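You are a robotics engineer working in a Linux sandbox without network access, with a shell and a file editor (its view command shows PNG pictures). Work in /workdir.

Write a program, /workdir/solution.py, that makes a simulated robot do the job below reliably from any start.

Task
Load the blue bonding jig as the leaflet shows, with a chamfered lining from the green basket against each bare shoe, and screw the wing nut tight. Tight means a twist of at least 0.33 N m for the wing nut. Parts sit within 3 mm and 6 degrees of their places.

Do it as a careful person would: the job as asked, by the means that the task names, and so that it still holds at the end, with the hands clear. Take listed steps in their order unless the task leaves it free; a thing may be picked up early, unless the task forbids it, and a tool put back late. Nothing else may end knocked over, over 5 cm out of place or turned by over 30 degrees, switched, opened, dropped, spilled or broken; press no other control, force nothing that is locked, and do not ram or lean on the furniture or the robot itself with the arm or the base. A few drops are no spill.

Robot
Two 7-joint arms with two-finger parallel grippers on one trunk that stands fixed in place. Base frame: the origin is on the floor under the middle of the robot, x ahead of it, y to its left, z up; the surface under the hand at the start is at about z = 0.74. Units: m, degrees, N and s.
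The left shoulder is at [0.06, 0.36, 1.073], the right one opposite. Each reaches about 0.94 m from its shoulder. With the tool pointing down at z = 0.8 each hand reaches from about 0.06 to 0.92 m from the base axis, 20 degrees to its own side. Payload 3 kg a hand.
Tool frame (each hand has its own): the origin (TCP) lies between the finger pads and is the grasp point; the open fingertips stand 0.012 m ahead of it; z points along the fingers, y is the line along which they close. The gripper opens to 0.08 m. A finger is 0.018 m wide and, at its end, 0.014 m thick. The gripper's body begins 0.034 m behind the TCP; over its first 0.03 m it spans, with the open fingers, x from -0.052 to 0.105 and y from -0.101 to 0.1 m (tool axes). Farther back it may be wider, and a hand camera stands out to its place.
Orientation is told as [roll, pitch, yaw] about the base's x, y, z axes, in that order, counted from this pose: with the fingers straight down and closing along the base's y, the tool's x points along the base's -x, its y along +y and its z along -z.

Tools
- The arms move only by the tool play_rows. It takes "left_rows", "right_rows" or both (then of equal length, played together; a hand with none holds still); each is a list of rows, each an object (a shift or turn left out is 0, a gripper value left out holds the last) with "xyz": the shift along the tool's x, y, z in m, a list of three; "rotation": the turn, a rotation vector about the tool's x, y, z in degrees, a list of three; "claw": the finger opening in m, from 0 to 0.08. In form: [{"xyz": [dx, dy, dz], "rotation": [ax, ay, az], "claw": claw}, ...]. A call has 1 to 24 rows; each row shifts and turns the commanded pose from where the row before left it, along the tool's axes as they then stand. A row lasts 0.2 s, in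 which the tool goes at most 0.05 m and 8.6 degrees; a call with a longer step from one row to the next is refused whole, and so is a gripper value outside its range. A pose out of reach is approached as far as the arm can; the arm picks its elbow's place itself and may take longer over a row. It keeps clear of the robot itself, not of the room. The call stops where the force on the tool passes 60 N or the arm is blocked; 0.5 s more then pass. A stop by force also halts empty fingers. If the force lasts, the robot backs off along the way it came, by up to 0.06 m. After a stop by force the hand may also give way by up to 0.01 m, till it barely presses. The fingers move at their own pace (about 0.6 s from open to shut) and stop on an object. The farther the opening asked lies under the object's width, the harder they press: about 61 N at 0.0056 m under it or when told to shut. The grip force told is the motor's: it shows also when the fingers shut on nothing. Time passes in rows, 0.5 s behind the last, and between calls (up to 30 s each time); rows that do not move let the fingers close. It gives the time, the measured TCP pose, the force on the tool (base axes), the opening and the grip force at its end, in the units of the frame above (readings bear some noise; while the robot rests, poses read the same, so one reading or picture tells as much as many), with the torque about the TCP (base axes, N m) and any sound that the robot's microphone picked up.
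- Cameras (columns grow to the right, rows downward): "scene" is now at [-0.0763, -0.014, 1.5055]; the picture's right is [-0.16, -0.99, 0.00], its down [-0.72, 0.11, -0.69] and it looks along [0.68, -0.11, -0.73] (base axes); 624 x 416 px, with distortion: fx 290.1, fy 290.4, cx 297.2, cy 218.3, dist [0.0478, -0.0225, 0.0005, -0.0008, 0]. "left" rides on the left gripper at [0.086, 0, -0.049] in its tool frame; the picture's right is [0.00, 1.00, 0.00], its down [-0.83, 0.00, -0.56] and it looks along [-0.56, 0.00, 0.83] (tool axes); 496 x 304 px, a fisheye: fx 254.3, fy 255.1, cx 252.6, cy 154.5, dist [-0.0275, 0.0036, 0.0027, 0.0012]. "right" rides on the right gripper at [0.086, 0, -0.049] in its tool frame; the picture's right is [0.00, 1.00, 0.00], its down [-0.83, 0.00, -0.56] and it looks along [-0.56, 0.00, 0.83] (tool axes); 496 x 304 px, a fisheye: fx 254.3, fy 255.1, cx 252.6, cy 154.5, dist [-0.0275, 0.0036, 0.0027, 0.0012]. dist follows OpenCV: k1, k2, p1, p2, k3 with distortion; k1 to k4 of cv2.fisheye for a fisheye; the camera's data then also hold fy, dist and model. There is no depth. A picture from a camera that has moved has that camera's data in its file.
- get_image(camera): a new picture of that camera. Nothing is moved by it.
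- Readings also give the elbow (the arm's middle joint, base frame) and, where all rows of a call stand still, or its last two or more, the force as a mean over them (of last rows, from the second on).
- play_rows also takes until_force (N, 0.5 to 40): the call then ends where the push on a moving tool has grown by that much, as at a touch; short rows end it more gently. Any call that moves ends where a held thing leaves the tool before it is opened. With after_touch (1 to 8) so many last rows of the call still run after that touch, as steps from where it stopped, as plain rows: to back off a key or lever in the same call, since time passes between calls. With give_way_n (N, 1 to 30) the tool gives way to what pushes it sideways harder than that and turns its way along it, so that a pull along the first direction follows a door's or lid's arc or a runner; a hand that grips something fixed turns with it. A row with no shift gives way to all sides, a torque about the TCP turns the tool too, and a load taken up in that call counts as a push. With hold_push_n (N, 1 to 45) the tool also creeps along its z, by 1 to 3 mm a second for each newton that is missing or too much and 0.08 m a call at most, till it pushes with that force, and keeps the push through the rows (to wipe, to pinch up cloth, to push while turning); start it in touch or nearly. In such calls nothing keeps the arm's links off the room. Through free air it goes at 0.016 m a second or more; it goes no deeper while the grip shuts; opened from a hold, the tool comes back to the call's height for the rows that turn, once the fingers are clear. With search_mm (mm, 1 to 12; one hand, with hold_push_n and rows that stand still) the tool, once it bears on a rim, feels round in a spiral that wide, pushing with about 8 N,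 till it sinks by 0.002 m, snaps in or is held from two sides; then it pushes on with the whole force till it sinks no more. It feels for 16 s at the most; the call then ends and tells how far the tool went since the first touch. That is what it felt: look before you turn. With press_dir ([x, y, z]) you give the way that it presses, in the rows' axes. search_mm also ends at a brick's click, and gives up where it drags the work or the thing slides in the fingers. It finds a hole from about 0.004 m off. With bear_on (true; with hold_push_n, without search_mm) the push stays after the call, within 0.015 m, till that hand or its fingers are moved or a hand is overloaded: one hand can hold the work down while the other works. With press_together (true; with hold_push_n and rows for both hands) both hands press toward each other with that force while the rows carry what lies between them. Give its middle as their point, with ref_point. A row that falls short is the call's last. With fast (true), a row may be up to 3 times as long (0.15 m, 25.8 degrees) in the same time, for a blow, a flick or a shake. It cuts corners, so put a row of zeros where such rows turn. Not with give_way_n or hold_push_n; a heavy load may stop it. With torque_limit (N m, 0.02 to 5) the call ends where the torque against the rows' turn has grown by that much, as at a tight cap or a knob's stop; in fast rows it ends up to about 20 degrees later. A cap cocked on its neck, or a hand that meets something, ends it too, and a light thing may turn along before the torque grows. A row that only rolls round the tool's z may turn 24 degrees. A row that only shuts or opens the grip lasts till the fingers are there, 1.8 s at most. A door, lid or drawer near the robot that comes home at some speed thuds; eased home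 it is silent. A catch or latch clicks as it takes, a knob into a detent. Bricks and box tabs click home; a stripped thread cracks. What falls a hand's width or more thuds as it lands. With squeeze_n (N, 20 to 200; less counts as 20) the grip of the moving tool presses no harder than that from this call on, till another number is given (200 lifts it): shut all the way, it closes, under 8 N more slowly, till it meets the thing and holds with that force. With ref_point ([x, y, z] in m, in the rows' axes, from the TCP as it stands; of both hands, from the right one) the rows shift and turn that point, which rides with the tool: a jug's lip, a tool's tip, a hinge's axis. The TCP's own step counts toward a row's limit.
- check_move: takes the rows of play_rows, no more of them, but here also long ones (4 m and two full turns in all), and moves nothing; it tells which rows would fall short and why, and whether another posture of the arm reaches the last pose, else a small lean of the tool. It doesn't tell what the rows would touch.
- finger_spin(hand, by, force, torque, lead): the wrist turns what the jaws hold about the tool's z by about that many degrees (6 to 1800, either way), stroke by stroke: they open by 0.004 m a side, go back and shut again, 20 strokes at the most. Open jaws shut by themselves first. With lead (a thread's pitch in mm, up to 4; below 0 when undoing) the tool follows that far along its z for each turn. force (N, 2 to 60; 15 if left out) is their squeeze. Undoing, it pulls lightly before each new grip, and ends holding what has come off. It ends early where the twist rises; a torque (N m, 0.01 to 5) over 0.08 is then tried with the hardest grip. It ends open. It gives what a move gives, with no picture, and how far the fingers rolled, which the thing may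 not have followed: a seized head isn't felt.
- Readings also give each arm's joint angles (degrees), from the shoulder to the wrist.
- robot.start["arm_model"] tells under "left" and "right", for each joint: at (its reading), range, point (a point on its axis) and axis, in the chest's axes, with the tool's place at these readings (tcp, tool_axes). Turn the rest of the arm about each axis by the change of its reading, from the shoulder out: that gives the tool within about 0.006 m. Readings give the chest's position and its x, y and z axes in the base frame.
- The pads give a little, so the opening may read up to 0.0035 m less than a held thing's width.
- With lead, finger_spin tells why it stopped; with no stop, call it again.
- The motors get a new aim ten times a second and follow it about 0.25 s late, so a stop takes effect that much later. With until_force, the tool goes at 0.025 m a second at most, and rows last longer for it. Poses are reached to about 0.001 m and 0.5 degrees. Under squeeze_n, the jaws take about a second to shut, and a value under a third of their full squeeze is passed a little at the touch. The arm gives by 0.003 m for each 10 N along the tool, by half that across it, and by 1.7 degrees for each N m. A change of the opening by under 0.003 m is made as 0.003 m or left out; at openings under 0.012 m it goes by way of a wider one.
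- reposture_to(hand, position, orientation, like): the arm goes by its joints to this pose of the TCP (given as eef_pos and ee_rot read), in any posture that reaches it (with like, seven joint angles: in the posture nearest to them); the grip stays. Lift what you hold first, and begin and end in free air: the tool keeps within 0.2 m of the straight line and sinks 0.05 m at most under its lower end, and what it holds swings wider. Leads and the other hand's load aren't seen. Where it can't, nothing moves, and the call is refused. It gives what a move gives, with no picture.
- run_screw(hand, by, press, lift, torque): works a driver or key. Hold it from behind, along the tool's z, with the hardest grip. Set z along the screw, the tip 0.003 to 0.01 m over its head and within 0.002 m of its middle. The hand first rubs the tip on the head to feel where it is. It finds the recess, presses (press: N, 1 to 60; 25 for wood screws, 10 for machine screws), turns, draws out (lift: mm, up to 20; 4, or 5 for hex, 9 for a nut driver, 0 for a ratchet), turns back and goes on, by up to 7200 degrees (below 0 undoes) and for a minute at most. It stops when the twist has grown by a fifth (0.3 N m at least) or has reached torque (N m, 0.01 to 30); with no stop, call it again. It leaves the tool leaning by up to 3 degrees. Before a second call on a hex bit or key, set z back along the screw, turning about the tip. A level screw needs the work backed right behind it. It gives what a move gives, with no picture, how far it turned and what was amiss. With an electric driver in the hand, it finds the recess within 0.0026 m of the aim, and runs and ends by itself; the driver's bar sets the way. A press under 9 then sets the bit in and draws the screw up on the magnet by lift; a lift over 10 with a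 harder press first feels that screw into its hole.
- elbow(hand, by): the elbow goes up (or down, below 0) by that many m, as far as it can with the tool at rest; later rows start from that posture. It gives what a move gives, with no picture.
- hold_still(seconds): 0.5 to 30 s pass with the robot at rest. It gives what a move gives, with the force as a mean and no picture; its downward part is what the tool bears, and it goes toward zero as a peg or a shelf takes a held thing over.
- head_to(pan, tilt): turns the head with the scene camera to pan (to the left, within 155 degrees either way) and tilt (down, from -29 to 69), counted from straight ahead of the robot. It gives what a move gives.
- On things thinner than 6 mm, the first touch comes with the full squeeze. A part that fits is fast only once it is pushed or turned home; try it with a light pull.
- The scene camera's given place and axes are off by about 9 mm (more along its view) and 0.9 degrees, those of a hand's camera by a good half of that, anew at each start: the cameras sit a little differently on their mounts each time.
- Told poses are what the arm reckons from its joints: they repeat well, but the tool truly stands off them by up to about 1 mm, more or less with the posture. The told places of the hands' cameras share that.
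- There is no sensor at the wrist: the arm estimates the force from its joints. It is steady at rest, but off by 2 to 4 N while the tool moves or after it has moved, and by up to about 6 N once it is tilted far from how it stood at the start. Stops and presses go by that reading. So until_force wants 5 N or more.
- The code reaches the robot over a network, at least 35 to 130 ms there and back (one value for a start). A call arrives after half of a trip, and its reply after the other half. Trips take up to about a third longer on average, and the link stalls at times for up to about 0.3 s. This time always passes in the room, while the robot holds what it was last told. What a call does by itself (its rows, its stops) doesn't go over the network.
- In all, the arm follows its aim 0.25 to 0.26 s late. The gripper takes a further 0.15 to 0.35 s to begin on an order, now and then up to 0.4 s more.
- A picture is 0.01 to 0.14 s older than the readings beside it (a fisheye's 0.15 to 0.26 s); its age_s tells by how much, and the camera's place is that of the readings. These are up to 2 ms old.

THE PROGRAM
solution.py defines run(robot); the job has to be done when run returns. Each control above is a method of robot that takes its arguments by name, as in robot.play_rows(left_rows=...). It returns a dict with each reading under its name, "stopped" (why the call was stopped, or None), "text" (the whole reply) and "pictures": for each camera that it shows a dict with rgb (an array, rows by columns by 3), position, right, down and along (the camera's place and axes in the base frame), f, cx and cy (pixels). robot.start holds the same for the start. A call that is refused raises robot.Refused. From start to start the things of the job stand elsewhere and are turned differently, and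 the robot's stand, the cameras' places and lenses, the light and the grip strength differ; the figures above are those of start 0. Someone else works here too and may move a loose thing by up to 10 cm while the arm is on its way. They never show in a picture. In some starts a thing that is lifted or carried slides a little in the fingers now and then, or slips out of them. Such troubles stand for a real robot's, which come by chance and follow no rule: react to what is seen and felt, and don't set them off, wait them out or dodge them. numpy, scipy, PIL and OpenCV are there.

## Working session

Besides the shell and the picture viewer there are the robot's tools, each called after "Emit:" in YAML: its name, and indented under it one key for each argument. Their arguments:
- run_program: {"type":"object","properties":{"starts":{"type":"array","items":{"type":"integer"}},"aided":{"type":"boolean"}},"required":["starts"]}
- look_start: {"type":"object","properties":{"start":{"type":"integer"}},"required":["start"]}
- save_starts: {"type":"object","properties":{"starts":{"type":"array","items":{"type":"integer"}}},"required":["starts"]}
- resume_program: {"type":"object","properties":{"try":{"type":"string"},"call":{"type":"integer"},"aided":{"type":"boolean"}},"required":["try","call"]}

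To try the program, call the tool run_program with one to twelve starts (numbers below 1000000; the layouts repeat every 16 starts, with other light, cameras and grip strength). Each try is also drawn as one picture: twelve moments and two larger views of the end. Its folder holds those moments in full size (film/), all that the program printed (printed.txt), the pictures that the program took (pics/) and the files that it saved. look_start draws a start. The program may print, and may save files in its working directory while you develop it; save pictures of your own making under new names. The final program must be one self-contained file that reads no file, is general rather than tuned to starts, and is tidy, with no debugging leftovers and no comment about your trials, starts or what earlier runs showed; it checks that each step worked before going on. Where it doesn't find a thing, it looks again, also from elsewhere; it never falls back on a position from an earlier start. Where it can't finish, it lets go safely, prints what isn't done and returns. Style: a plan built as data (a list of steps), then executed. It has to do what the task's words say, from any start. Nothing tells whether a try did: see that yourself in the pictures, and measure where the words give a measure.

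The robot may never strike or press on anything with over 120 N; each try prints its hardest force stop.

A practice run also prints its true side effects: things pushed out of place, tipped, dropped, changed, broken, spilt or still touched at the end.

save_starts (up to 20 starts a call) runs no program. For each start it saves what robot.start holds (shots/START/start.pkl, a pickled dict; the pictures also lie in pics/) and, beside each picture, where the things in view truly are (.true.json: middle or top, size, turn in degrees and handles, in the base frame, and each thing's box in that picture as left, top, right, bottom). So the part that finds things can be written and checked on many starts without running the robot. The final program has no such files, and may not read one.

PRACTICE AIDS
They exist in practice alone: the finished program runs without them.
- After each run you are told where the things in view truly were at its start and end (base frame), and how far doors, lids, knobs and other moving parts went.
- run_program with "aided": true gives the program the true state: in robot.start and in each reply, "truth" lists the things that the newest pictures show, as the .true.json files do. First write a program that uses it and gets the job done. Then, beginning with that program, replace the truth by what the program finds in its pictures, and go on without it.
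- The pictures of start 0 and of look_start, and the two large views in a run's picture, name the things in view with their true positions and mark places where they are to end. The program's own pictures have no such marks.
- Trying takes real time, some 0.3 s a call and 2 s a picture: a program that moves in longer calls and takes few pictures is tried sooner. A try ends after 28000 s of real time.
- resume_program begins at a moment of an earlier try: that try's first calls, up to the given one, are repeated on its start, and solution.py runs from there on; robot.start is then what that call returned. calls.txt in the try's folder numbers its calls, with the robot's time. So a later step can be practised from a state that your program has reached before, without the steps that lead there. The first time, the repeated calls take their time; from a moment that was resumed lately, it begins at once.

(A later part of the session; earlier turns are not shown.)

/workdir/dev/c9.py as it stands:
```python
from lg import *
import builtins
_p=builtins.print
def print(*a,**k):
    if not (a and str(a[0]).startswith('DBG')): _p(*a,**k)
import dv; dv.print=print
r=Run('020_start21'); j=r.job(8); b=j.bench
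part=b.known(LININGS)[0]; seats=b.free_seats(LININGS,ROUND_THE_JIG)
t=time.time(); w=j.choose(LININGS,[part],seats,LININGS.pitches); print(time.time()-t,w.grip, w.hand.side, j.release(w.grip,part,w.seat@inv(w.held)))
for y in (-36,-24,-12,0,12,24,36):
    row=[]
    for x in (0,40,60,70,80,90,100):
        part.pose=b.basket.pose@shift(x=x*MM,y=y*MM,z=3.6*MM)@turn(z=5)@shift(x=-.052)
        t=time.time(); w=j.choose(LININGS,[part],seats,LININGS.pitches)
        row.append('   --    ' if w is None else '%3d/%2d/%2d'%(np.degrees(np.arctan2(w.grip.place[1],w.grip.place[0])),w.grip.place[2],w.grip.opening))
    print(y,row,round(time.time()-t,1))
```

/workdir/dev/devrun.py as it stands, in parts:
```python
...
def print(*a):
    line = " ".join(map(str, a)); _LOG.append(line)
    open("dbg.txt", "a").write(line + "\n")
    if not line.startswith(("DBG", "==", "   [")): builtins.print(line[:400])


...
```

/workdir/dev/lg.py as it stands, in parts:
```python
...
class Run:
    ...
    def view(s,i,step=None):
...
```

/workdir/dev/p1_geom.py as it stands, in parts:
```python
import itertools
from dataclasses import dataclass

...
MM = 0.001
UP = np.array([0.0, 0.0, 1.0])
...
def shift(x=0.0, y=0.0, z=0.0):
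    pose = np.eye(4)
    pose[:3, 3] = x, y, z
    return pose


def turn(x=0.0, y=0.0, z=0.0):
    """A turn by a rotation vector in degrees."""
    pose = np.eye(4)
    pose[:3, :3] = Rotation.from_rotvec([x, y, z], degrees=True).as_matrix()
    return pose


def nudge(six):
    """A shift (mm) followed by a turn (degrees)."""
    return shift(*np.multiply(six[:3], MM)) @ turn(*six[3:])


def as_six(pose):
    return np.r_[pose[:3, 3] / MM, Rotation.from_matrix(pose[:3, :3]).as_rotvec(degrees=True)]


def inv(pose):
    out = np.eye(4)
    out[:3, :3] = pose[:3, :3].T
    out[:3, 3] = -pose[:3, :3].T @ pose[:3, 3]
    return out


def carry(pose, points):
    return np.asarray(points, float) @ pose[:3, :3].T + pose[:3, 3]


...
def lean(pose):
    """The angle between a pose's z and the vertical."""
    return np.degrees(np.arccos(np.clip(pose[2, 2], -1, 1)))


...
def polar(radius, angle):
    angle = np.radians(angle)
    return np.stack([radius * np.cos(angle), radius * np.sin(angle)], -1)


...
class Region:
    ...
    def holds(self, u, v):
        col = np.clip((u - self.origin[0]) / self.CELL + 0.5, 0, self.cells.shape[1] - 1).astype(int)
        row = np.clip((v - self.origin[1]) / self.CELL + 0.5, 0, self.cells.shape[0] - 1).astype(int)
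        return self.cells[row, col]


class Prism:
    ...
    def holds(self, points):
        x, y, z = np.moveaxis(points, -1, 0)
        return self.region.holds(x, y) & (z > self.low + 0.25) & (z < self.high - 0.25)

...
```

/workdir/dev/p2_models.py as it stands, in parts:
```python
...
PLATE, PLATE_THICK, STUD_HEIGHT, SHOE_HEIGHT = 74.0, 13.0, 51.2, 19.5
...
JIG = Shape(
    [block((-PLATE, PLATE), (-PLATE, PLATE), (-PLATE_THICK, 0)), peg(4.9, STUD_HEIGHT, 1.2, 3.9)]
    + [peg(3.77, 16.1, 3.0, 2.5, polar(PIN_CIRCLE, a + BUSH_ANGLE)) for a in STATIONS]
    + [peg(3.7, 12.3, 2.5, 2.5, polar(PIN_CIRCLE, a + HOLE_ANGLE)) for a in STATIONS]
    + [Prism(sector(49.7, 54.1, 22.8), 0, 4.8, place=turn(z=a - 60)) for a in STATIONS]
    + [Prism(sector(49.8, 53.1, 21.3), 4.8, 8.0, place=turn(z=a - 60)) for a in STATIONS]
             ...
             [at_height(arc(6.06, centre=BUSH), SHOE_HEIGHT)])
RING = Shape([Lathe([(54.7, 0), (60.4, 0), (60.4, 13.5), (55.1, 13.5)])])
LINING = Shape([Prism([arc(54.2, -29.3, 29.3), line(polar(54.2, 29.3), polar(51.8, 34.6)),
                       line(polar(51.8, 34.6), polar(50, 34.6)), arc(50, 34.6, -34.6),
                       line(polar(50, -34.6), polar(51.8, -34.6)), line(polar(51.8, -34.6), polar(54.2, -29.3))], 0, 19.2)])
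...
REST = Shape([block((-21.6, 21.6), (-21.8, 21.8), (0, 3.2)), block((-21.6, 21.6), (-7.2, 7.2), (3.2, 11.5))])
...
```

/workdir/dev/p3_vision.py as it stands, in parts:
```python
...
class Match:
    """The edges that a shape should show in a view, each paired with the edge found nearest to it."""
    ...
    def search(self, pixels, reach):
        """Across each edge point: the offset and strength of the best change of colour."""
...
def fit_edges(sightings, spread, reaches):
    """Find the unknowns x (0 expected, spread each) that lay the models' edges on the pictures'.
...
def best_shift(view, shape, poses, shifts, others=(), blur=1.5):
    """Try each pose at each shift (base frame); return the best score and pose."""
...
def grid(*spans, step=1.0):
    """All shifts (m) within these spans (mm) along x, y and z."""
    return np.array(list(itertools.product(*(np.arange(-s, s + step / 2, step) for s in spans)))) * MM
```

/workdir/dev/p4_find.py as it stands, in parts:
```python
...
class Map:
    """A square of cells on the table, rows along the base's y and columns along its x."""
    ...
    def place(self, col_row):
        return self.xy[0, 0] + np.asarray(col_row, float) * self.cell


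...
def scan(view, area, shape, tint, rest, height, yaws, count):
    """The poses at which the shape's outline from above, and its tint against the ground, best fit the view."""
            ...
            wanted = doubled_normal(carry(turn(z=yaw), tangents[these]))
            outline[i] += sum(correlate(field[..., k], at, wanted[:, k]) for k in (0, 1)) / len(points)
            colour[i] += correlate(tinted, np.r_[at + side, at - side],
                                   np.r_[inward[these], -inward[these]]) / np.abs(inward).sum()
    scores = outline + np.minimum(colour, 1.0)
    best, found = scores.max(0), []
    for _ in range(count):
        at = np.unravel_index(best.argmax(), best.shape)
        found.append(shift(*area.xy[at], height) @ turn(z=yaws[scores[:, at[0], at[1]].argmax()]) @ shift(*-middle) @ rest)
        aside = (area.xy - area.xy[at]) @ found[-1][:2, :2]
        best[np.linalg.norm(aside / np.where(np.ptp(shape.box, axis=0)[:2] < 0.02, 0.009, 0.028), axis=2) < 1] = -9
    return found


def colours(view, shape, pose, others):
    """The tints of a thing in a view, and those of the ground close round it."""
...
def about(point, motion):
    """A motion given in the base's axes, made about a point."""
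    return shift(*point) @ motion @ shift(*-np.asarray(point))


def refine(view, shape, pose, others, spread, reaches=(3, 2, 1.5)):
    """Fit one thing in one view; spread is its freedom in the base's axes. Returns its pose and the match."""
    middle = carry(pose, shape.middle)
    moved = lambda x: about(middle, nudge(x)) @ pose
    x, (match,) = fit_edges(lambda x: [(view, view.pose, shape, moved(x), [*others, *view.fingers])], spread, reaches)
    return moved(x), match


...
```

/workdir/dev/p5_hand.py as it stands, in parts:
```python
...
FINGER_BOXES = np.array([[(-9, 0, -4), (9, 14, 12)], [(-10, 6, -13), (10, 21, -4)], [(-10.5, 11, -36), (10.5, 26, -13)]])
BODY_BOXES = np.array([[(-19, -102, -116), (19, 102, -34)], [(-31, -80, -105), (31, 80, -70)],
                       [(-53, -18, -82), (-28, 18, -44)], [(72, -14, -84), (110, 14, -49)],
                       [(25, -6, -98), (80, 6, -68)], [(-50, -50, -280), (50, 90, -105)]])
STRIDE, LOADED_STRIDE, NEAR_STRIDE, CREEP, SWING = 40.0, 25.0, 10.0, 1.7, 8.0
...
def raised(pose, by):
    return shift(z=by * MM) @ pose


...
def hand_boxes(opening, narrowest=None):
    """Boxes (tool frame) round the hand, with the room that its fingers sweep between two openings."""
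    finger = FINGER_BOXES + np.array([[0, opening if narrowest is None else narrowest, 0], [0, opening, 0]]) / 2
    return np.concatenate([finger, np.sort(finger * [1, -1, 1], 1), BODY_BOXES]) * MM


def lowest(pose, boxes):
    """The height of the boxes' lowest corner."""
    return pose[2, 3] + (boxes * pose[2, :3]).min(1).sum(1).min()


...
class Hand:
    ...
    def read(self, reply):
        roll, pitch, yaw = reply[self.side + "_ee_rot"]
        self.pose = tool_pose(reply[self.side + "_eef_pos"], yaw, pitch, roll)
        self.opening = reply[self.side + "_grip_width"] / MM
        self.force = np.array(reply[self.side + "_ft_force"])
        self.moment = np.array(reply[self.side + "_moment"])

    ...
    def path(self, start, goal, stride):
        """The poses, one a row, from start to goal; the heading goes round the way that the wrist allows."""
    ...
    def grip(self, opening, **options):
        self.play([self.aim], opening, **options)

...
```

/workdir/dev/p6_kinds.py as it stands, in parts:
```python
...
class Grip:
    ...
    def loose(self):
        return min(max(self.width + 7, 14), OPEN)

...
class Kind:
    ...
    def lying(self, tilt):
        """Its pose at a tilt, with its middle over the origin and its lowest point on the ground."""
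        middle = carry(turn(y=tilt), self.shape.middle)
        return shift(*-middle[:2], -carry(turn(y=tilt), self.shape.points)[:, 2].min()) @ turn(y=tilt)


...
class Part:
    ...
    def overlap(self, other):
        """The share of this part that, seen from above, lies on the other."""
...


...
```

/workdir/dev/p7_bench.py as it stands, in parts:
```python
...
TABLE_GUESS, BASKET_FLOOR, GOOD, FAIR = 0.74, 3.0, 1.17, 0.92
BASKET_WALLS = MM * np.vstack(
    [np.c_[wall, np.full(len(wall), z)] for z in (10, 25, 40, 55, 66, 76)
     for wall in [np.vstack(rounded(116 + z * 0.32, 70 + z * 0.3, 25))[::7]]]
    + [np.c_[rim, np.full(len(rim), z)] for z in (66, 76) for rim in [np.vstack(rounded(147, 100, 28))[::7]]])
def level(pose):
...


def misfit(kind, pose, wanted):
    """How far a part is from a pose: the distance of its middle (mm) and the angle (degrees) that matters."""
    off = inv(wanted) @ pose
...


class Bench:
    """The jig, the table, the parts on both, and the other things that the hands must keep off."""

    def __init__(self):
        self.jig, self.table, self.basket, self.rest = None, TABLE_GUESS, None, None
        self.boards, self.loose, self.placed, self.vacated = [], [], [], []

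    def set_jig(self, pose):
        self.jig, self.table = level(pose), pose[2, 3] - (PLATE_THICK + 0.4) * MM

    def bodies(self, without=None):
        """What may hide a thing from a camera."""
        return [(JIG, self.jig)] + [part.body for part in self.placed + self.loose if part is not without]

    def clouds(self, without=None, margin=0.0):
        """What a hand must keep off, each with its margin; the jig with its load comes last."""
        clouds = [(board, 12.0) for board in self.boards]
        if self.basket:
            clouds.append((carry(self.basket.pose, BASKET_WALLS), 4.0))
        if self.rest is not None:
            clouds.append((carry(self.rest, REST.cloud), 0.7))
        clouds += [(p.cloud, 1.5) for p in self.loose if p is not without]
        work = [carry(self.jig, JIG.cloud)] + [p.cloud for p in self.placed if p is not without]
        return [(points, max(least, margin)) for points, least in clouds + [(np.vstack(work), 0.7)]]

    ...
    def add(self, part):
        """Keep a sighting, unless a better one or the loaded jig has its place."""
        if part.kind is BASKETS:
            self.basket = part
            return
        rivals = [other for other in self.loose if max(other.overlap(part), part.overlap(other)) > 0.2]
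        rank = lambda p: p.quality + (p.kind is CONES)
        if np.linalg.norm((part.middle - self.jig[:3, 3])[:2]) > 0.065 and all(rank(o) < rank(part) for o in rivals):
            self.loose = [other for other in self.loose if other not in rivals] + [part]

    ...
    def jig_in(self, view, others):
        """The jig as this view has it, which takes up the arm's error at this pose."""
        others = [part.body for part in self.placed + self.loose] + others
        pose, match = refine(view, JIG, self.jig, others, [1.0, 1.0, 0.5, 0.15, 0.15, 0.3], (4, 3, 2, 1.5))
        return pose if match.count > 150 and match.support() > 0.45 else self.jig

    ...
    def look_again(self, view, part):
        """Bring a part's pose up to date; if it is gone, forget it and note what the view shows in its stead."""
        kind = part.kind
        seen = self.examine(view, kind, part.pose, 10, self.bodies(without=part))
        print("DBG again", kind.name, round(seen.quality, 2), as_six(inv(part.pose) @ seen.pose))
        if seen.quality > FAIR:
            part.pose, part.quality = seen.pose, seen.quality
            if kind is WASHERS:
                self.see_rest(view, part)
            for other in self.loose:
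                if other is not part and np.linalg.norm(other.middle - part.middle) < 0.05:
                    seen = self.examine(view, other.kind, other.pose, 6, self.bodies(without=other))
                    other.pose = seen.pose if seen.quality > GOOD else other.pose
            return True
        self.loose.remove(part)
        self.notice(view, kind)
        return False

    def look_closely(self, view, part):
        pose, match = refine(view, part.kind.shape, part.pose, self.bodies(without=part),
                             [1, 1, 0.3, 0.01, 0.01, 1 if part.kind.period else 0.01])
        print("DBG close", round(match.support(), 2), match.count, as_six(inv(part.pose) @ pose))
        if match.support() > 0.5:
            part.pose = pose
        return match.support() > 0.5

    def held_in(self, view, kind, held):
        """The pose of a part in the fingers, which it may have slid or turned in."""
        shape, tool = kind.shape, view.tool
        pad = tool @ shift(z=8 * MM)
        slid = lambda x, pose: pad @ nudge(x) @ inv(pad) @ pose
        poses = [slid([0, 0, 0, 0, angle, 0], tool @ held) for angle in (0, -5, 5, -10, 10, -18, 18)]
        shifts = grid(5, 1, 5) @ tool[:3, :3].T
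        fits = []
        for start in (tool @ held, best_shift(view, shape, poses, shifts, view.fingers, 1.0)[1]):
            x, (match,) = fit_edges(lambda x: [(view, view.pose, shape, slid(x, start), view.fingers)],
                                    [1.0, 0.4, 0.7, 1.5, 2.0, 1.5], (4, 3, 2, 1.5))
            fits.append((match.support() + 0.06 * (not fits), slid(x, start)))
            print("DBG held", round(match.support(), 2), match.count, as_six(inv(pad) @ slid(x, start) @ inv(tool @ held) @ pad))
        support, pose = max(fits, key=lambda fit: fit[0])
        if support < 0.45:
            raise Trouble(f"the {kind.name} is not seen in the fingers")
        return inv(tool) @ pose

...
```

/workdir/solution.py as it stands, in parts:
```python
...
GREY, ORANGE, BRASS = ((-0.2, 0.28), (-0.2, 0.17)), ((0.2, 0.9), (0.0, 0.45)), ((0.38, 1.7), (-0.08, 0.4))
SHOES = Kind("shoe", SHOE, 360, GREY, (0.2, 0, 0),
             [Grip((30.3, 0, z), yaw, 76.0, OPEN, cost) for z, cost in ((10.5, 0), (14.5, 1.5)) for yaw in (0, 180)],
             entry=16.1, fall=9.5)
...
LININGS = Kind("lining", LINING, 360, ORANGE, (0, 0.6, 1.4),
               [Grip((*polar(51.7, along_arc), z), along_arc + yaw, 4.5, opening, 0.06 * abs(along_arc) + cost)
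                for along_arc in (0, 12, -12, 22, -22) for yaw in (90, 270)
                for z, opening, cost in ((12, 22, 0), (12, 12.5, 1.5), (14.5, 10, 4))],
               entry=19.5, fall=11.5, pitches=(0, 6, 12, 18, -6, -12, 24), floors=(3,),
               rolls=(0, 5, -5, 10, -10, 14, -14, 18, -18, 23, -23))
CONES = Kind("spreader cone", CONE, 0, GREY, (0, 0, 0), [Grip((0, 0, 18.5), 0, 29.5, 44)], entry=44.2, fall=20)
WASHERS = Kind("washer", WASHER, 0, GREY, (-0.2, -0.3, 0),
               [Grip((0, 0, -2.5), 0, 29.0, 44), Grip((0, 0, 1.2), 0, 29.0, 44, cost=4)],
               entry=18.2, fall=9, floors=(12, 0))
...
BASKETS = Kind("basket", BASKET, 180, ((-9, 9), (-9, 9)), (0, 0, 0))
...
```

```bash
cd /workdir/dev
python - <<'E'
s=open('p4_find.py').read()
s=s.replace('''        found.append(shift(*area.xy[at], height) @ turn(z=yaws[scores[:, at[0], at[1]].argmax()]) @ shift(*-middle) @ rest)
        aside = (area.xy - area.xy[at]) @ found[-1][:2, :2]
        best[np.linalg.norm(aside / np.where(np.ptp(shape.box, axis=0)[:2] < 0.02, 0.009, 0.028), axis=2) < 1] = -9
''','''        turned = turn(z=yaws[scores[:, at[0], at[1]].argmax()])
        found.append(shift(*area.xy[at], height) @ turned @ shift(*-middle) @ rest)
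        aside = (area.xy - area.xy[at]) @ turned[:2, :2]
        best[np.linalg.norm(aside / np.where(np.ptp(points, axis=0)[:2] < 0.018, 0.009, 0.028), axis=2) < 1] = -9
''')
open('p4_find.py','w').write(s)
s=open('p5_hand.py').read()
s=s.replace('''BODY_BOXES = np.array([[(-19, -102, -116), (19, 102, -34)], [(-31, -80, -105), (31, 80, -70)],
                       [(-53, -18, -82), (-28, 18, -44)], [(72, -14, -84), (110, 14, -49)],
                       [(25, -6, -98), (80, 6, -68)], [(-50, -50, -280), (50, 90, -105)]])''','''BODY_BOXES = MM * np.array([[(-19, -102, -116), (19, 102, -34)], [(-31, -80, -105), (31, 80, -70)],
                            [(-53, -18, -82), (-28, 18, -44)], [(72, -14, -84), (110, 14, -49)],
                            [(25, -6, -98), (80, 6, -68)], [(-50, -50, -280), (50, 90, -105)]])''')
s=s.replace('''    return np.concatenate([finger, np.sort(finger * [1, -1, 1], 1), BODY_BOXES]) * MM''','''    return np.concatenate([finger * MM, np.sort(finger * [MM, -MM, MM], 1), BODY_BOXES])''')
open('p5_hand.py','w').write(s)
E
sed -n '1,/^class Bench/p' ../bak/a/p7_bench.py > p7_bench.py
cat >> p7_bench.py <<'E'
    """The jig, the table, the parts on both, and the other things that the hands must keep off."""

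    def __init__(self):
        self.jig, self.table, self.basket, self.rest = None, TABLE_GUESS, None, None
        self.boards, self.loose, self.placed = [], [], []
        self.ground = []            # places that are known to be on the table
        self.phantoms = []          # sightings that a closer look did not bear out
        self.astray = None          # a part that has left its known place, where it was last seen or felt

    # ------------------------------------------------------------ room

    def set_jig(self, pose):
        self.jig, self.table = level(pose), pose[2, 3] - (PLATE_THICK + 0.4) * MM

    def from_stud(self, points):
        return np.linalg.norm(points[..., :2] - self.jig[:2, 3], axis=-1)

    def bodies(self, without=None):
        """What may hide a thing from a camera."""
        return [(JIG, self.jig)] + [part.body for part in self.placed + self.loose if part is not without]

    def clouds(self, without=None, margin=0.0):
        """What a hand must keep off, each with its margin; the jig with its load comes last."""
        clouds = [(board, 12.0) for board in self.boards]
        if self.basket:
            clouds.append((carry(self.basket.pose, BASKET_WALLS), 4.0))
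        if self.rest is not None:
            clouds.append((carry(self.rest, REST.cloud), 0.7))
        clouds += [(p.cloud, 1.5) for p in self.loose if p is not without]
        work = [carry(self.jig, JIG.cloud)] + [p.cloud for p in self.placed if p is not without]
        return [(points, max(least, margin)) for points, least in clouds + [(np.vstack(work), 0.7)]]

    def table_cost(self, tool, boxes):
        """What it costs to have the hand this low; infinite where it comes too close to the table."""
        body = (lowest(tool, BODY_BOXES) - self.table) / MM
        return 0.1 * max(45 - body, 0) if body > 8 and lowest(tool, boxes) > self.table + 2 * MM else np.inf

    def in_basket(self, point):
        return bool(self.basket) and bool(np.all(np.abs(carry(inv(self.basket.pose), point)[:2]) < [0.125, 0.08]))

    def behind_boards(self, point):
        return any(cKDTree(board[:, :2]).query(point[:2])[0] < 0.02 or
                   np.cross(board[-1] - board[0], point - board[0])[2] > 0 for board in
                   (b[b[:, 2] < self.table + MM] for b in self.boards))

    def free_seats(self, kind, seats):
        """The seats that hold no part of this kind yet, those next to the basket first."""
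        seats = [self.jig @ seat for seat in seats]
        seats = [seat for seat in seats if all(misfit(kind, p.pose, seat)[0] > 15 for p in self.placed if p.kind is kind)]
        return sorted(seats, key=lambda seat: np.linalg.norm(carry(seat, kind.shape.middle) - self.basket.middle))

    def free_places(self, part):
        """Lists of poses at which a part could be set down, well inside the table and clear of other things."""
        kind, taken = part.kind, cKDTree(np.vstack([points for points, _ in self.clouds(without=part)])[:, :2])
        ground = np.vstack([*self.ground, carry(self.jig, JIG.points), carry(self.basket.pose, BASKET_WALLS)])
        hull = cv2.convexHull(ground[:, :2].astype(np.float32))
        spots = np.r_[self.jig[:2, 3], self.table] + grid(240, 240, 0, step=15)
        inland = np.array([cv2.pointPolygonTest(hull, tuple(spot[:2]), True) for spot in spots])
        room = taken.query(spots[:, :2])[0] - np.linalg.norm(kind.shape.points - kind.shape.middle, axis=1).max()
        merit = np.minimum(room, 0.06) + 0.6 * np.minimum(inland, 0.05) - 0.2 * self.from_stud(spots)
        merit[(room < 0.008) | (inland < -0.01) | (self.from_stud(spots) > 0.24)] = -np.inf
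        best = []
        while len(best) < 3 and np.isfinite(merit.max()):
            best.append(spots[merit.argmax()])
            merit[np.linalg.norm(spots - best[-1], axis=1) < 0.09] = -np.inf
        for tilt, spot in itertools.product(kind.tilts, best):
            poses = [shift(*spot) @ turn(z=yaw) @ kind.lying(tilt) for yaw in range(0, kind.period or 1, 30)]
            yield [pose for pose in poses if abs(pose[0, 2]) < 0.6]

    # ------------------------------------------------------------ parts that lie about

    def known(self, kind):
        if kind is BASKETS:
            return [self.basket] if self.basket.quality else []
        return [part for part in self.loose if part.kind is kind]

    def forget(self, kind):
        self.loose = [part for part in self.loose if part.kind is not kind]

    def lose(self, part):
        self.loose.remove(part)
        self.astray = replace(part)

    def judge(self, view, part, match, others):
        """The quality of a part's fit, which is 0 if too little shows, its hue is wrong or it cannot lie there."""
        kind, cloud = part.kind, part.cloud
        thing, ground = colours(view, *part.body, others)
        outline = best_shift(view, kind.shape, [part.pose], np.zeros((1, 3)), [*others, *view.fingers], 1.0)[0]
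        standing_out = np.dot(kind.tint, thing - ground)
        right_hue = all(low < hue < high for hue, (low, high) in zip(thing[1:], kind.hues))
        too_pale = kind.hues != GREY and standing_out < 0.25 * any(kind.tint)
        sunk = part.tumbled and (cloud[:, 2].min() < self.table - 5 * MM
                                 or np.mean(JIG.holds(carry(inv(self.jig), cloud + 4 * MM * UP))) > 0.04)
        if match.count < 0.35 * len(kind.shape.points) or not right_hue or too_pale or sunk:
            return 0.0
        return match.support() + outline + 0.5 * np.clip(standing_out, 0, 1)

    def examine(self, view, guess, span, others):
        """Fit a part within span (mm) of a guess."""
        kind, shape, hiding = guess.kind, guess.kind.shape, [*others, *view.fingers]
        support = lambda pose: Match(view, view.pose, shape, pose, hiding, 2.0).support()
        turns = [turn(z=a) for a in ((0, -6, 6, -12, 12) if kind.period and kind is not BASKETS else (0,))]
        turns += [turn(*polar(18, a)) for a in range(0, 360, 60) if guess.tumbled]
        pose = best_shift(view, shape, [about(guess.middle, t) @ guess.pose for t in turns],
                          grid(span, span, 0, step=span / 8), hiding, 1.0)[1]
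        pose, match = refine(view, shape, pose, others, guess.freedom, (4, 3, 3, 2, 1.5) if guess.tumbled else (3, 2, 1.5))
        part = replace(guess, pose=pose)
        if kind is LININGS and match.support() > 0.5:
            slid = max((pose @ turn(z=along_arc) for along_arc in np.arange(-18, 19, 1.5)), key=support)
            part.pose, match = refine(view, shape, slid, others, guess.freedom, (2, 1.5))
        if kind is SHOES and support(pose @ UPSIDE_DOWN) > match.support() + 0.02:
            part.pose, match = refine(view, shape, pose @ UPSIDE_DOWN, others, guess.freedom, (2, 1.5))
        part.quality = self.judge(view, part, match, others)
        return part

    def sightings(self, view, kind, tilt, floor, tumbled):
        """The parts of a kind that a view shows at about this tilt and height (mm) over the table."""
        centre = view.pose[:3, 3] + view.pose[:3, 2] * (self.table - view.pose[2, 3]) / view.pose[2, 2]
        area = Map(centre, 0.27, 0.004 if kind is BASKETS else 0.0015)
        yaws = np.arange(0, kind.period, {LININGS: 7.5, SHOES: 7.5, BASKETS: 3}.get(kind, 15)) if kind.period else [0]
        for pose in scan(view, area, kind.shape, kind.tint, kind.lying(tilt), self.table + floor * MM, yaws,
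                         {LININGS: 7, SHOES: 5, BASKETS: 1}.get(kind, 3)):
            guess = Part(kind, pose, tumbled=tumbled)
            if kind is LININGS and not self.in_basket(guess.middle):
                if not self.astray or self.from_stud(guess.middle) > 0.27:
                    continue
                guess.pose = raised(pose, -BASKET_FLOOR)
            part = self.examine(view, guess, 12, [(JIG, self.jig)] * tumbled)
            print("DBG sighting", kind.name, tilt, floor, tumbled, round(part.quality, 2), part.middle / MM, round(lean(part.pose))) if tumbled and part.quality > FAIR else 0
            if part.quality > GOOD and np.linalg.norm(part.middle - view.pose[:3, 3]) < 0.42:
                yield part

    def notice(self, view, kind):
        """Add the parts of this kind that a view shows; one that has gone astray may lie any way up, and on things."""
        for floor in kind.floors:
            for part in self.sightings(view, kind, 0, floor, False):
                self.add(part)
                if kind is WASHERS and floor and part in self.loose and self.see_rest(view, part):
                    return
        if self.astray and self.astray.kind is kind:
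            found = [part for tilt in kind.rests for floor in (1, 15, 29) for part in self.sightings(view, kind, tilt, floor, True)
                     if all(np.linalg.norm(part.middle - other.middle) > 0.012 for other in self.placed + self.known(kind))]
            if found:
                self.add(max(found, key=lambda part: part.quality))

    def add(self, part):
        """Keep a sighting, unless a better one or the loaded jig has its place."""
        if part.kind is BASKETS:
            self.basket = part
            return
        rivals = [other for other in self.loose
                  if max(other.overlap(part), part.overlap(other)) > (0.5 if part.tumbled or other.tumbled else 0.2)]
        rank = lambda p: p.quality + (p.kind is CONES)
        on_plate = np.abs(carry(inv(self.jig), part.middle)[:2]).max() < PLATE * MM
        if all(rank(other) < rank(part) for other in rivals) and (part.tumbled or not on_plate):
            self.loose = [other for other in self.loose if other not in rivals] + [part]
            self.ground.append(part.middle)
            if self.astray and self.astray.kind is part.kind and all(other.kind is not part.kind for other in rivals):
                self.astray = None

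    def see_rest(self, view, washer):
        """Fit the rest under a washer; returns whether it is there."""
        others = [washer.body]
        poses = [shift(*washer.pose[:2, 3], self.table) @ turn(z=yaw) for yaw in range(0, 180, 6)]
        pose = best_shift(view, REST, poses, grid(4, 4, 0, step=2), others + view.fingers)[1]
        pose, match = refine(view, REST, pose, others, [2, 2, 0.4, 0.01, 0.01, 3])
        if match.support() > 0.55:
            self.rest = pose
        return match.support() > 0.55

    def look_again(self, view, part):
        """Bring a part's pose up to date; if it is gone, note what the view shows in its stead."""
        kind = part.kind
        seen = self.examine(view, part, 10, self.bodies(without=part))
        print("DBG again", kind.name, round(seen.quality, 2), as_six(inv(part.pose) @ seen.pose))
        if seen.quality < FAIR:
            self.lose(part)
            self.notice(view, kind)
            return False
        part.pose, part.quality = seen.pose, seen.quality
        if kind is WASHERS:
            self.see_rest(view, part)
        for other in self.loose:
            if other is not part and np.linalg.norm(other.middle - part.middle) < 0.05:
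                seen = self.examine(view, other, 6, self.bodies(without=other))
                other.pose = seen.pose if seen.quality > GOOD else other.pose
        return True

    def look_closely(self, view, part):
        """Fit a part once more, just before the grip; returns whether it is still there."""
        pose, match = refine(view, *part.body, self.bodies(without=part), np.minimum(part.freedom, 1))
        print("DBG close", round(match.support(), 2), match.count, as_six(inv(part.pose) @ pose))
        if match.support() > 0.5:
            part.pose = pose
        return match.support() > 0.4

    # ------------------------------------------------------------ parts in the hand and on the jig

    def jig_in(self, view, others):
        """The jig as this view has it, which takes up the arm's error at this pose."""
        others = [part.body for part in self.placed + self.loose] + others
        pose, match = refine(view, JIG, self.jig, others, [1.0, 1.0, 0.5, 0.15, 0.15, 0.3], (4, 3, 2, 1.5))
        return pose if match.count > 150 and match.support() > 0.45 else self.jig

    def held_in(self, view, kind, grip):
        """The pose in the tool of a part that may have slid or turned in its grip; None if it is not seen there."""
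        shape, tool = kind.shape, view.tool
        pad, gripped = tool @ shift(z=8 * MM), tool @ inv(grip.pose())
        slid = lambda x, pose: pad @ nudge(x) @ inv(pad) @ pose
        poses = [slid([0, 0, 0, 0, angle, 0], gripped) for angle in (0, -5, 5, -10, 10, -18, 18)]
        shifts = grid(5, 1, 5) @ tool[:3, :3].T
        fits = []
        for start, doubt in ((gripped, 0), (best_shift(view, shape, poses, shifts, view.fingers, 1.0)[1], 0.2)):
            x, (match,) = fit_edges(lambda x: [(view, view.pose, shape, slid(x, start), view.fingers)],
                                    [0.7, 0.4, 0.7, 1.5, 2.0, 1.5], (4, 3, 2, 1.5))
            fits.append((match.support() - doubt, slid(x, start)))
            print("DBG held", round(match.support(), 2), match.count, as_six(inv(pad) @ slid(x, start) @ inv(gripped) @ pad))
        support, pose = max(fits, key=lambda fit: fit[0])
        return inv(tool) @ pose if support > 0.4 else None

E
sed -n '/    def seated_in/,$p' ../bak/a/p7_bench.py >> p7_bench.py
sed -i 's/^from dataclasses import dataclass/from dataclasses import dataclass, replace/' p1_geom.py
sed -i 's/^RING = Shape/UPSIDE_DOWN = shift(z=SHOE_HEIGHT * MM) @ turn(x=180)\nRING = Shape/' p2_models.py
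cd ..; grep -h "DBG held" runs/02[01]*/dbg.txt | awk '{print $3}' | paste - - | awk '{d=$2-$1; if (d>0.06|| $1<0.55) print}' | tr '\n' ';'; grep -h "DBG held" runs/02[01]*/dbg.txt | wc -l; grep -h "DBG seated" runs/02[01]*/dbg.txt | awk '{print $3,$(NF-1),$NF}' | awk '$2>1.5||$3>2.5' | cut -c1-40
```

```text
0.58	0.81;0.75	0.93;0.47	0.93;0.55	0.74;0.7	0.76;0.86	0.93;0.69	0.77;0.72	0.91;0.43	0.89;0.56	0.63;0.65	0.79;0.59	0.92;0.67	0.74;0.53	0.48;0.6	0.78;324
shoe 1.7736872482838355 0.61044165751893
lining 2.5941145198377757 0.914247871943
lining 1.8407774374884638 1.245881337417
shoe 1.6795797217069508 1.08451754323912
lining 2.9413919482604354 0.575124552534
lining 2.456687357706377 1.4981870913451
lining 1.6586158029495202 0.872972721855
lining 2.133119002153559 0.8660846875087
lining 3.4862449221670224 1.353550139521
lining 1.7951571386461112 0.580236917782
lining 1.5124594550723462 0.520371819905
lining 2.0472415294641055 1.244282418090
lining 1.5805555492665346 0.760720521260
lining 2.532986109754148 0.6224403522632
lining 1.5499421168070804 0.263250906882
lining 1.7336279589262509 0.920511021660
```

```bash
cd /workdir; python - <<'E'
import glob,re
for f in sorted(glob.glob('runs/02[01]*/dbg.txt')):
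    L=open(f).read().splitlines(); step=''
    for i,l in enumerate(L):
        if l.startswith('=='): step=l[3:40]
        if l.startswith('DBG held') and L[i+1].startswith('DBG held'):
            a,b=float(l.split()[2]),float(L[i+1].split()[2])
            if b-a>0.06 and '24' not in f[-12:]: print(f[5:16],step,re.sub(' +',' ',l[9:]),'|',re.sub(' +',' ',L[i+1][9:]))
E
```

```text
020_start17 step 5 lay the clamp ring round the s 0.58 915 [-0.54 -0.03 0.06 0.65 -0.74 -0.79] | 0.81 916 [-2.03 0.24 -0.89 0.13 -0.43 0.23]
020_start18 step 7 stand the second lining betwee 0.75 228 [ 0.73 0.28 0.67 0.25 3.03 -0.18] | 0.93 212 [-0.79 0.01 3.08 0.04 5.03 -0.26]
020_start20 step 2 put the first shoe on its pins 0.47 504 [-0.42 -0.02 0.65 1.55 1.47 -0.27] | 0.93 504 [ 0.39 0.07 1.62 0.04 -4.48 0.53]
020_start21 step 5 lay the clamp ring round the s 0.55 1008 [0.16 0.61 0.91 0.69 0.86 0.35] | 0.74 1059 [-0.88 0.18 2.34 0.17 0.01 0.24]
020_start21 step 6 stand the first lining between 0.7 230 [-0.26 0.16 0.05 0.3 1.36 0.65] | 0.76 233 [ 0.84 0.01 -1. -0.85 3.85 -0.49]
020_start25 step 4 put the third shoe on its pins 0.86 504 [ 0.43 0.04 0.22 0.17 0.29 -0.09] | 0.93 504 [ 0.51 -0.02 0.28 -0.07 -0.67 -0.1 ]
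020_start25 step 10 put the washer on the cone ca 0.69 203 [ 0.06 0.2 0.34 -0.36 0.74 -0. ] | 0.77 207 [-1.93 0.08 1.94 -0.31 -0.98 -0.04]
020_start30 step 8 stand the third lining between 0.72 239 [-0.25 0.04 0.03 0.03 0.37 -0.68] | 0.91 235 [-4.58 0.24 2.53 -0.29 0.52 0.18]
021_start21 step 2 put the first shoe on its pins 0.43 504 [-0.72 0.13 1.1 0.04 2.38 -0.54] | 0.89 504 [ 0.02 0.2 1.63 0.06 -4.1 -0.33]
021_start26 step 8 stand the third lining between 0.59 277 [-0.47 -0.16 0.04 0.46 -0.11 -0.21] | 0.92 291 [-1.11 0.03 1.1 1.73 4.39 0.07]
021_start27 step 10 put the washer on the cone ca 0.67 202 [-0.3 -0.1 0.27 0.56 0.63 -0. ] | 0.74 203 [-1.72 0. 1.15 0.62 -0.37 -0. ]
021_start29 step 7 stand the second lining betwee 0.6 196 [-0.06 0.01 -0.15 0.1 1.54 1.14] | 0.78 195 [-5.15 -0.15 1.95 0.51 0.38 -0.69]
```

```bash
cd /workdir/dev; cat > c18.py <<'E'
exec(open('c9.py').read().split("r=Run(")[0])
import re
for f in sorted(glob.glob('../runs/02[01]*/dbg.txt')):
    if not os.path.exists(f.replace('dbg.txt','log.pkl')): continue
    L=open(f).read().splitlines(); step=''; out=[]
    for i,l in enumerate(L):
        if l.startswith('DBG choose lining'): g=l
        if l.startswith('DBG held') and L[i+1].startswith('DBG held'): h=(l,L[i+1])
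        if l.startswith('DBG seated lining'):
            n=lambda s:np.array(re.search(r'\[(.*)\]',s).group(1).split(),float)
            s=n(l); m=re.search(r'place=\(([-\d.e]+), ([-\d.e]+), ([\d.]+)\), yaw=([-\d]+).*, ([-\d]+)\)$',g)
            mid=(carry(nudge(s),LINING.middle)-LINING.middle)/MM
            print(f[8:19],'yaw',m.group(4),'p',m.group(5),'held',h[0].split()[2],n(h[0])[[0,2,4,5]],h[1].split()[2],n(h[1])[[0,2,4,5]],'seated mid',mid.round(1),round(s[5],1))
E
python c18.py
```

```text
020_start17 yaw 90 p 6 held 0.76 [-0.07  0.04  1.21  0.44] 0.76 [-0.07  0.04  1.21  0.44] seated mid [-0.6  0.4  0.6] 0.2
020_start17 yaw 270 p 6 held 0.89 [-0.02  0.04  2.12 -0.83] 0.87 [-3.02  3.89  4.38 -1.08] seated mid [-0.7  0.5 -0.1] -0.5
020_start17 yaw 270 p 6 held 0.86 [ 0.14  0.07  0.22 -0.79] 0.84 [-3.28  4.82  3.21 -1.03] seated mid [ 0.3 -0.4  0.4] -0.2
020_start18 yaw 90 p 6 held 0.91 [-0.55 -0.37  0.6   0.04] 0.89 [-0.87 -0.17  0.46  0.1 ] seated mid [-0.8  0.4  0. ] -0.2
020_start18 yaw 270 p 6 held 0.97 [0.07 0.1  0.48 0.15] 0.97 [0.07 0.1  0.48 0.15] seated mid [-0.1 -0.8  0.4] 0.1
020_start18 yaw 90 p 0 held 0.87 [0.54 0.46 0.36 0.13] 0.86 [0.73 0.28 0.45 0.04] seated mid [-0.5 -0.   0.4] -0.8
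020_start20 yaw 90 p 6 held 0.75 [-0.32  0.    0.94  0.44] 0.7 [ 0.17 -0.63  0.6   0.3 ] seated mid [-1.   0.7  0.2] 0.3
020_start20 yaw 270 p 6 held 0.92 [ 0.42  0.57  0.51 -0.65] 0.92 [ 0.42  0.57  0.51 -0.65] seated mid [-0.3 -1.   0.3] -1.1
020_start20 yaw 270 p 6 held 0.97 [ 0.07  0.14  3.51 -0.33] 0.93 [-0.57  1.16  4.36 -0.63] seated mid [-2.4 -0.5 -0.8] 0.5
020_start21 yaw 90 p 6 held 0.7 [-0.26  0.05  1.36  0.65] 0.76 [ 0.84 -1.    3.85 -0.49] seated mid [ 0.1 -0.2 -0.5] -1.8
020_start21 yaw 90 p 6 held 0.74 [ 0.4   0.08 -0.47  0.57] 0.74 [ 0.4   0.08 -0.47  0.57] seated mid [-0.2  0.3  0.5] 0.9
020_start22 yaw 90 p 6 held 0.67 [-0.27 -0.02  0.   -0.56] 0.71 [ 3.66 -3.7  -3.83  0.99] seated mid [ 0.  -0.4  0. ] -1.4
020_start22 yaw 270 p 6 held 0.89 [-0.08  0.44  0.27 -0.32] 0.89 [-0.08  0.44  0.27 -0.32] seated mid [-0.  -1.4  0.3] -1.6
020_start22 yaw 270 p 6 held 0.95 [-0.39 -0.29  0.15 -0.17] 0.96 [-0.58 -0.11  0.12 -0.27] seated mid [-1.4  0.9  0.8] 1.2
020_start25 yaw 90 p 6 held 0.73 [0.14 0.15 0.65 0.53] 0.69 [ 1.25 -0.06  1.93  1.13] seated mid [-1.1 -0.1 -0. ] -0.7
020_start25 yaw 90 p 6 held 0.77 [ 0.19  0.04  0.93 -0.07] 0.71 [-1.74  1.97  1.41  0.65] seated mid [-1.   0.3 -0.8] 1.0
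020_start25 yaw 90 p 6 held 0.85 [-0.83 -0.28  0.83  0.96] 0.89 [-0.28 -1.08  0.6   0.66] seated mid [-0.2  0.7 -0. ] 0.8
020_start28 yaw 90 p 6 held 0.88 [ 0.03 -0.17  0.62  0.63] 0.89 [ 0.43 -0.65  0.5   0.39] seated mid [-0.9  2.6 -1.1] -0.1
020_start30 yaw 90 p 6 held 0.76 [-0.62 -0.17 -0.26  0.26] 0.79 [ 2.2  -2.3   0.22  0.  ] seated mid [-1.4  1.7 -1.1] 1.2
020_start30 yaw 90 p 6 held 0.89 [0.25 0.29 0.46 0.89] 0.74 [-0.71  0.88 -3.13  1.08] seated mid [-0.2 -0.  -0.9] 1.2
020_start30 yaw 270 p 6 held 0.89 [ 0.39 -0.08 -1.2   0.69] 0.89 [ 0.39 -0.08 -1.2   0.69] seated mid [-1.5  0.7 -0. ] 0.8
021_start19 yaw 90 p 6 held 0.93 [-0.28 -0.13  0.16  0.49] 0.93 [-0.28 -0.13  0.16  0.49] seated mid [-0.1  1.9 -0.9] 0.8
021_start19 yaw 258 p 0 held 0.83 [-0.3  -0.11  1.46 -0.51] 0.84 [ 0.18 -0.93  0.95 -0.54] seated mid [-0.1 -0.8  0.6] -1.1
021_start19 yaw 90 p 6 held 0.88 [ 0.17 -0.05  0.04  0.09] 0.88 [ 0.17 -0.05  0.04  0.09] seated mid [-0.2 -2.   2.8] -0.7
021_start24 yaw 90 p 6 held 0.94 [-0.09  0.17  0.69  0.52] 0.94 [-0.09  0.17  0.69  0.52] seated mid [0.  1.  0.2] 0.7
021_start24 yaw 90 p 6 held 0.87 [0.48 0.4  0.8  0.64] 0.87 [0.48 0.4  0.8  0.64] seated mid [-0.4  0.9  0.3] 2.2
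021_start26 yaw 270 p 6 held 0.9 [ 0.25  0.61  0.74 -0.29] 0.9 [-0.04  0.96  0.66 -0.43] seated mid [-0.6 -1.3 -1. ] -0.1
021_start26 yaw 270 p 0 held 0.96 [0.05 0.36 0.32 0.48] 0.95 [-0.86  1.55  0.5  -0.06] seated mid [-0.3 -1.4  0.4] -0.0
021_start26 yaw 248 p 6 held 0.95 [ 0.06 -0.08 -0.06 -0.01] 0.95 [ 0.06 -0.08 -0.06 -0.01] seated mid [-0.2  0.1 -0. ] 0.8
021_start27 yaw 90 p 6 held 0.7 [ 0.19  0.15  0.   -0.19] 0.73 [ 2.22 -0.95  0.19  0.78] seated mid [-0.5  0.8  0.5] -0.8
021_start27 yaw 112 p 6 held 0.9 [-0.07  0.17  0.17  0.02] 0.9 [-0.07  0.17  0.17  0.02] seated mid [-1.3 -0.   1.5] -0.6
021_start27 yaw 90 p 6 held 0.84 [-0.54 -0.04  0.75  0.19] 0.83 [-0.86  0.22  0.69  0.34] seated mid [-1.3  0.5 -0.7] 0.2
021_start28 yaw 90 p 6 held 0.89 [0.34 0.18 0.67 0.79] 0.89 [0.34 0.18 0.67 0.79] seated mid [-1.5  1.8 -0.9] 0.5
021_start28 yaw 112 p 6 held 0.95 [0.5  0.41 3.19 0.91] 0.94 [0.56 0.38 3.32 0.83] seated mid [-1.5  0.2 -0.2] 0.0
021_start28 yaw 90 p 6 held 0.89 [0.35 0.06 2.69 0.95] 0.88 [ 1.48 -0.79  3.46  0.48] seated mid [-0.6  1.   0.1] 0.9
021_start29 yaw 90 p 6 held 0.78 [0.46 0.04 0.48 0.79] 0.78 [0.46 0.04 0.48 0.79] seated mid [-1.2  0.8 -1. ] 0.9
021_start29 yaw 78 p 12 held 0.78 [-0.6  -0.03  1.06 -1.58] 0.75 [-4.3   2.84  0.59 -0.61] seated mid [-0.3  1.   0.3] 0.8
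021_start29 yaw 90 p 6 held 0.73 [-0.06  0.08  0.1   0.18] 0.74 [ 1.18 -0.07  1.01  1.14] seated mid [-0.9  0.6 -1.1] -0.4
```

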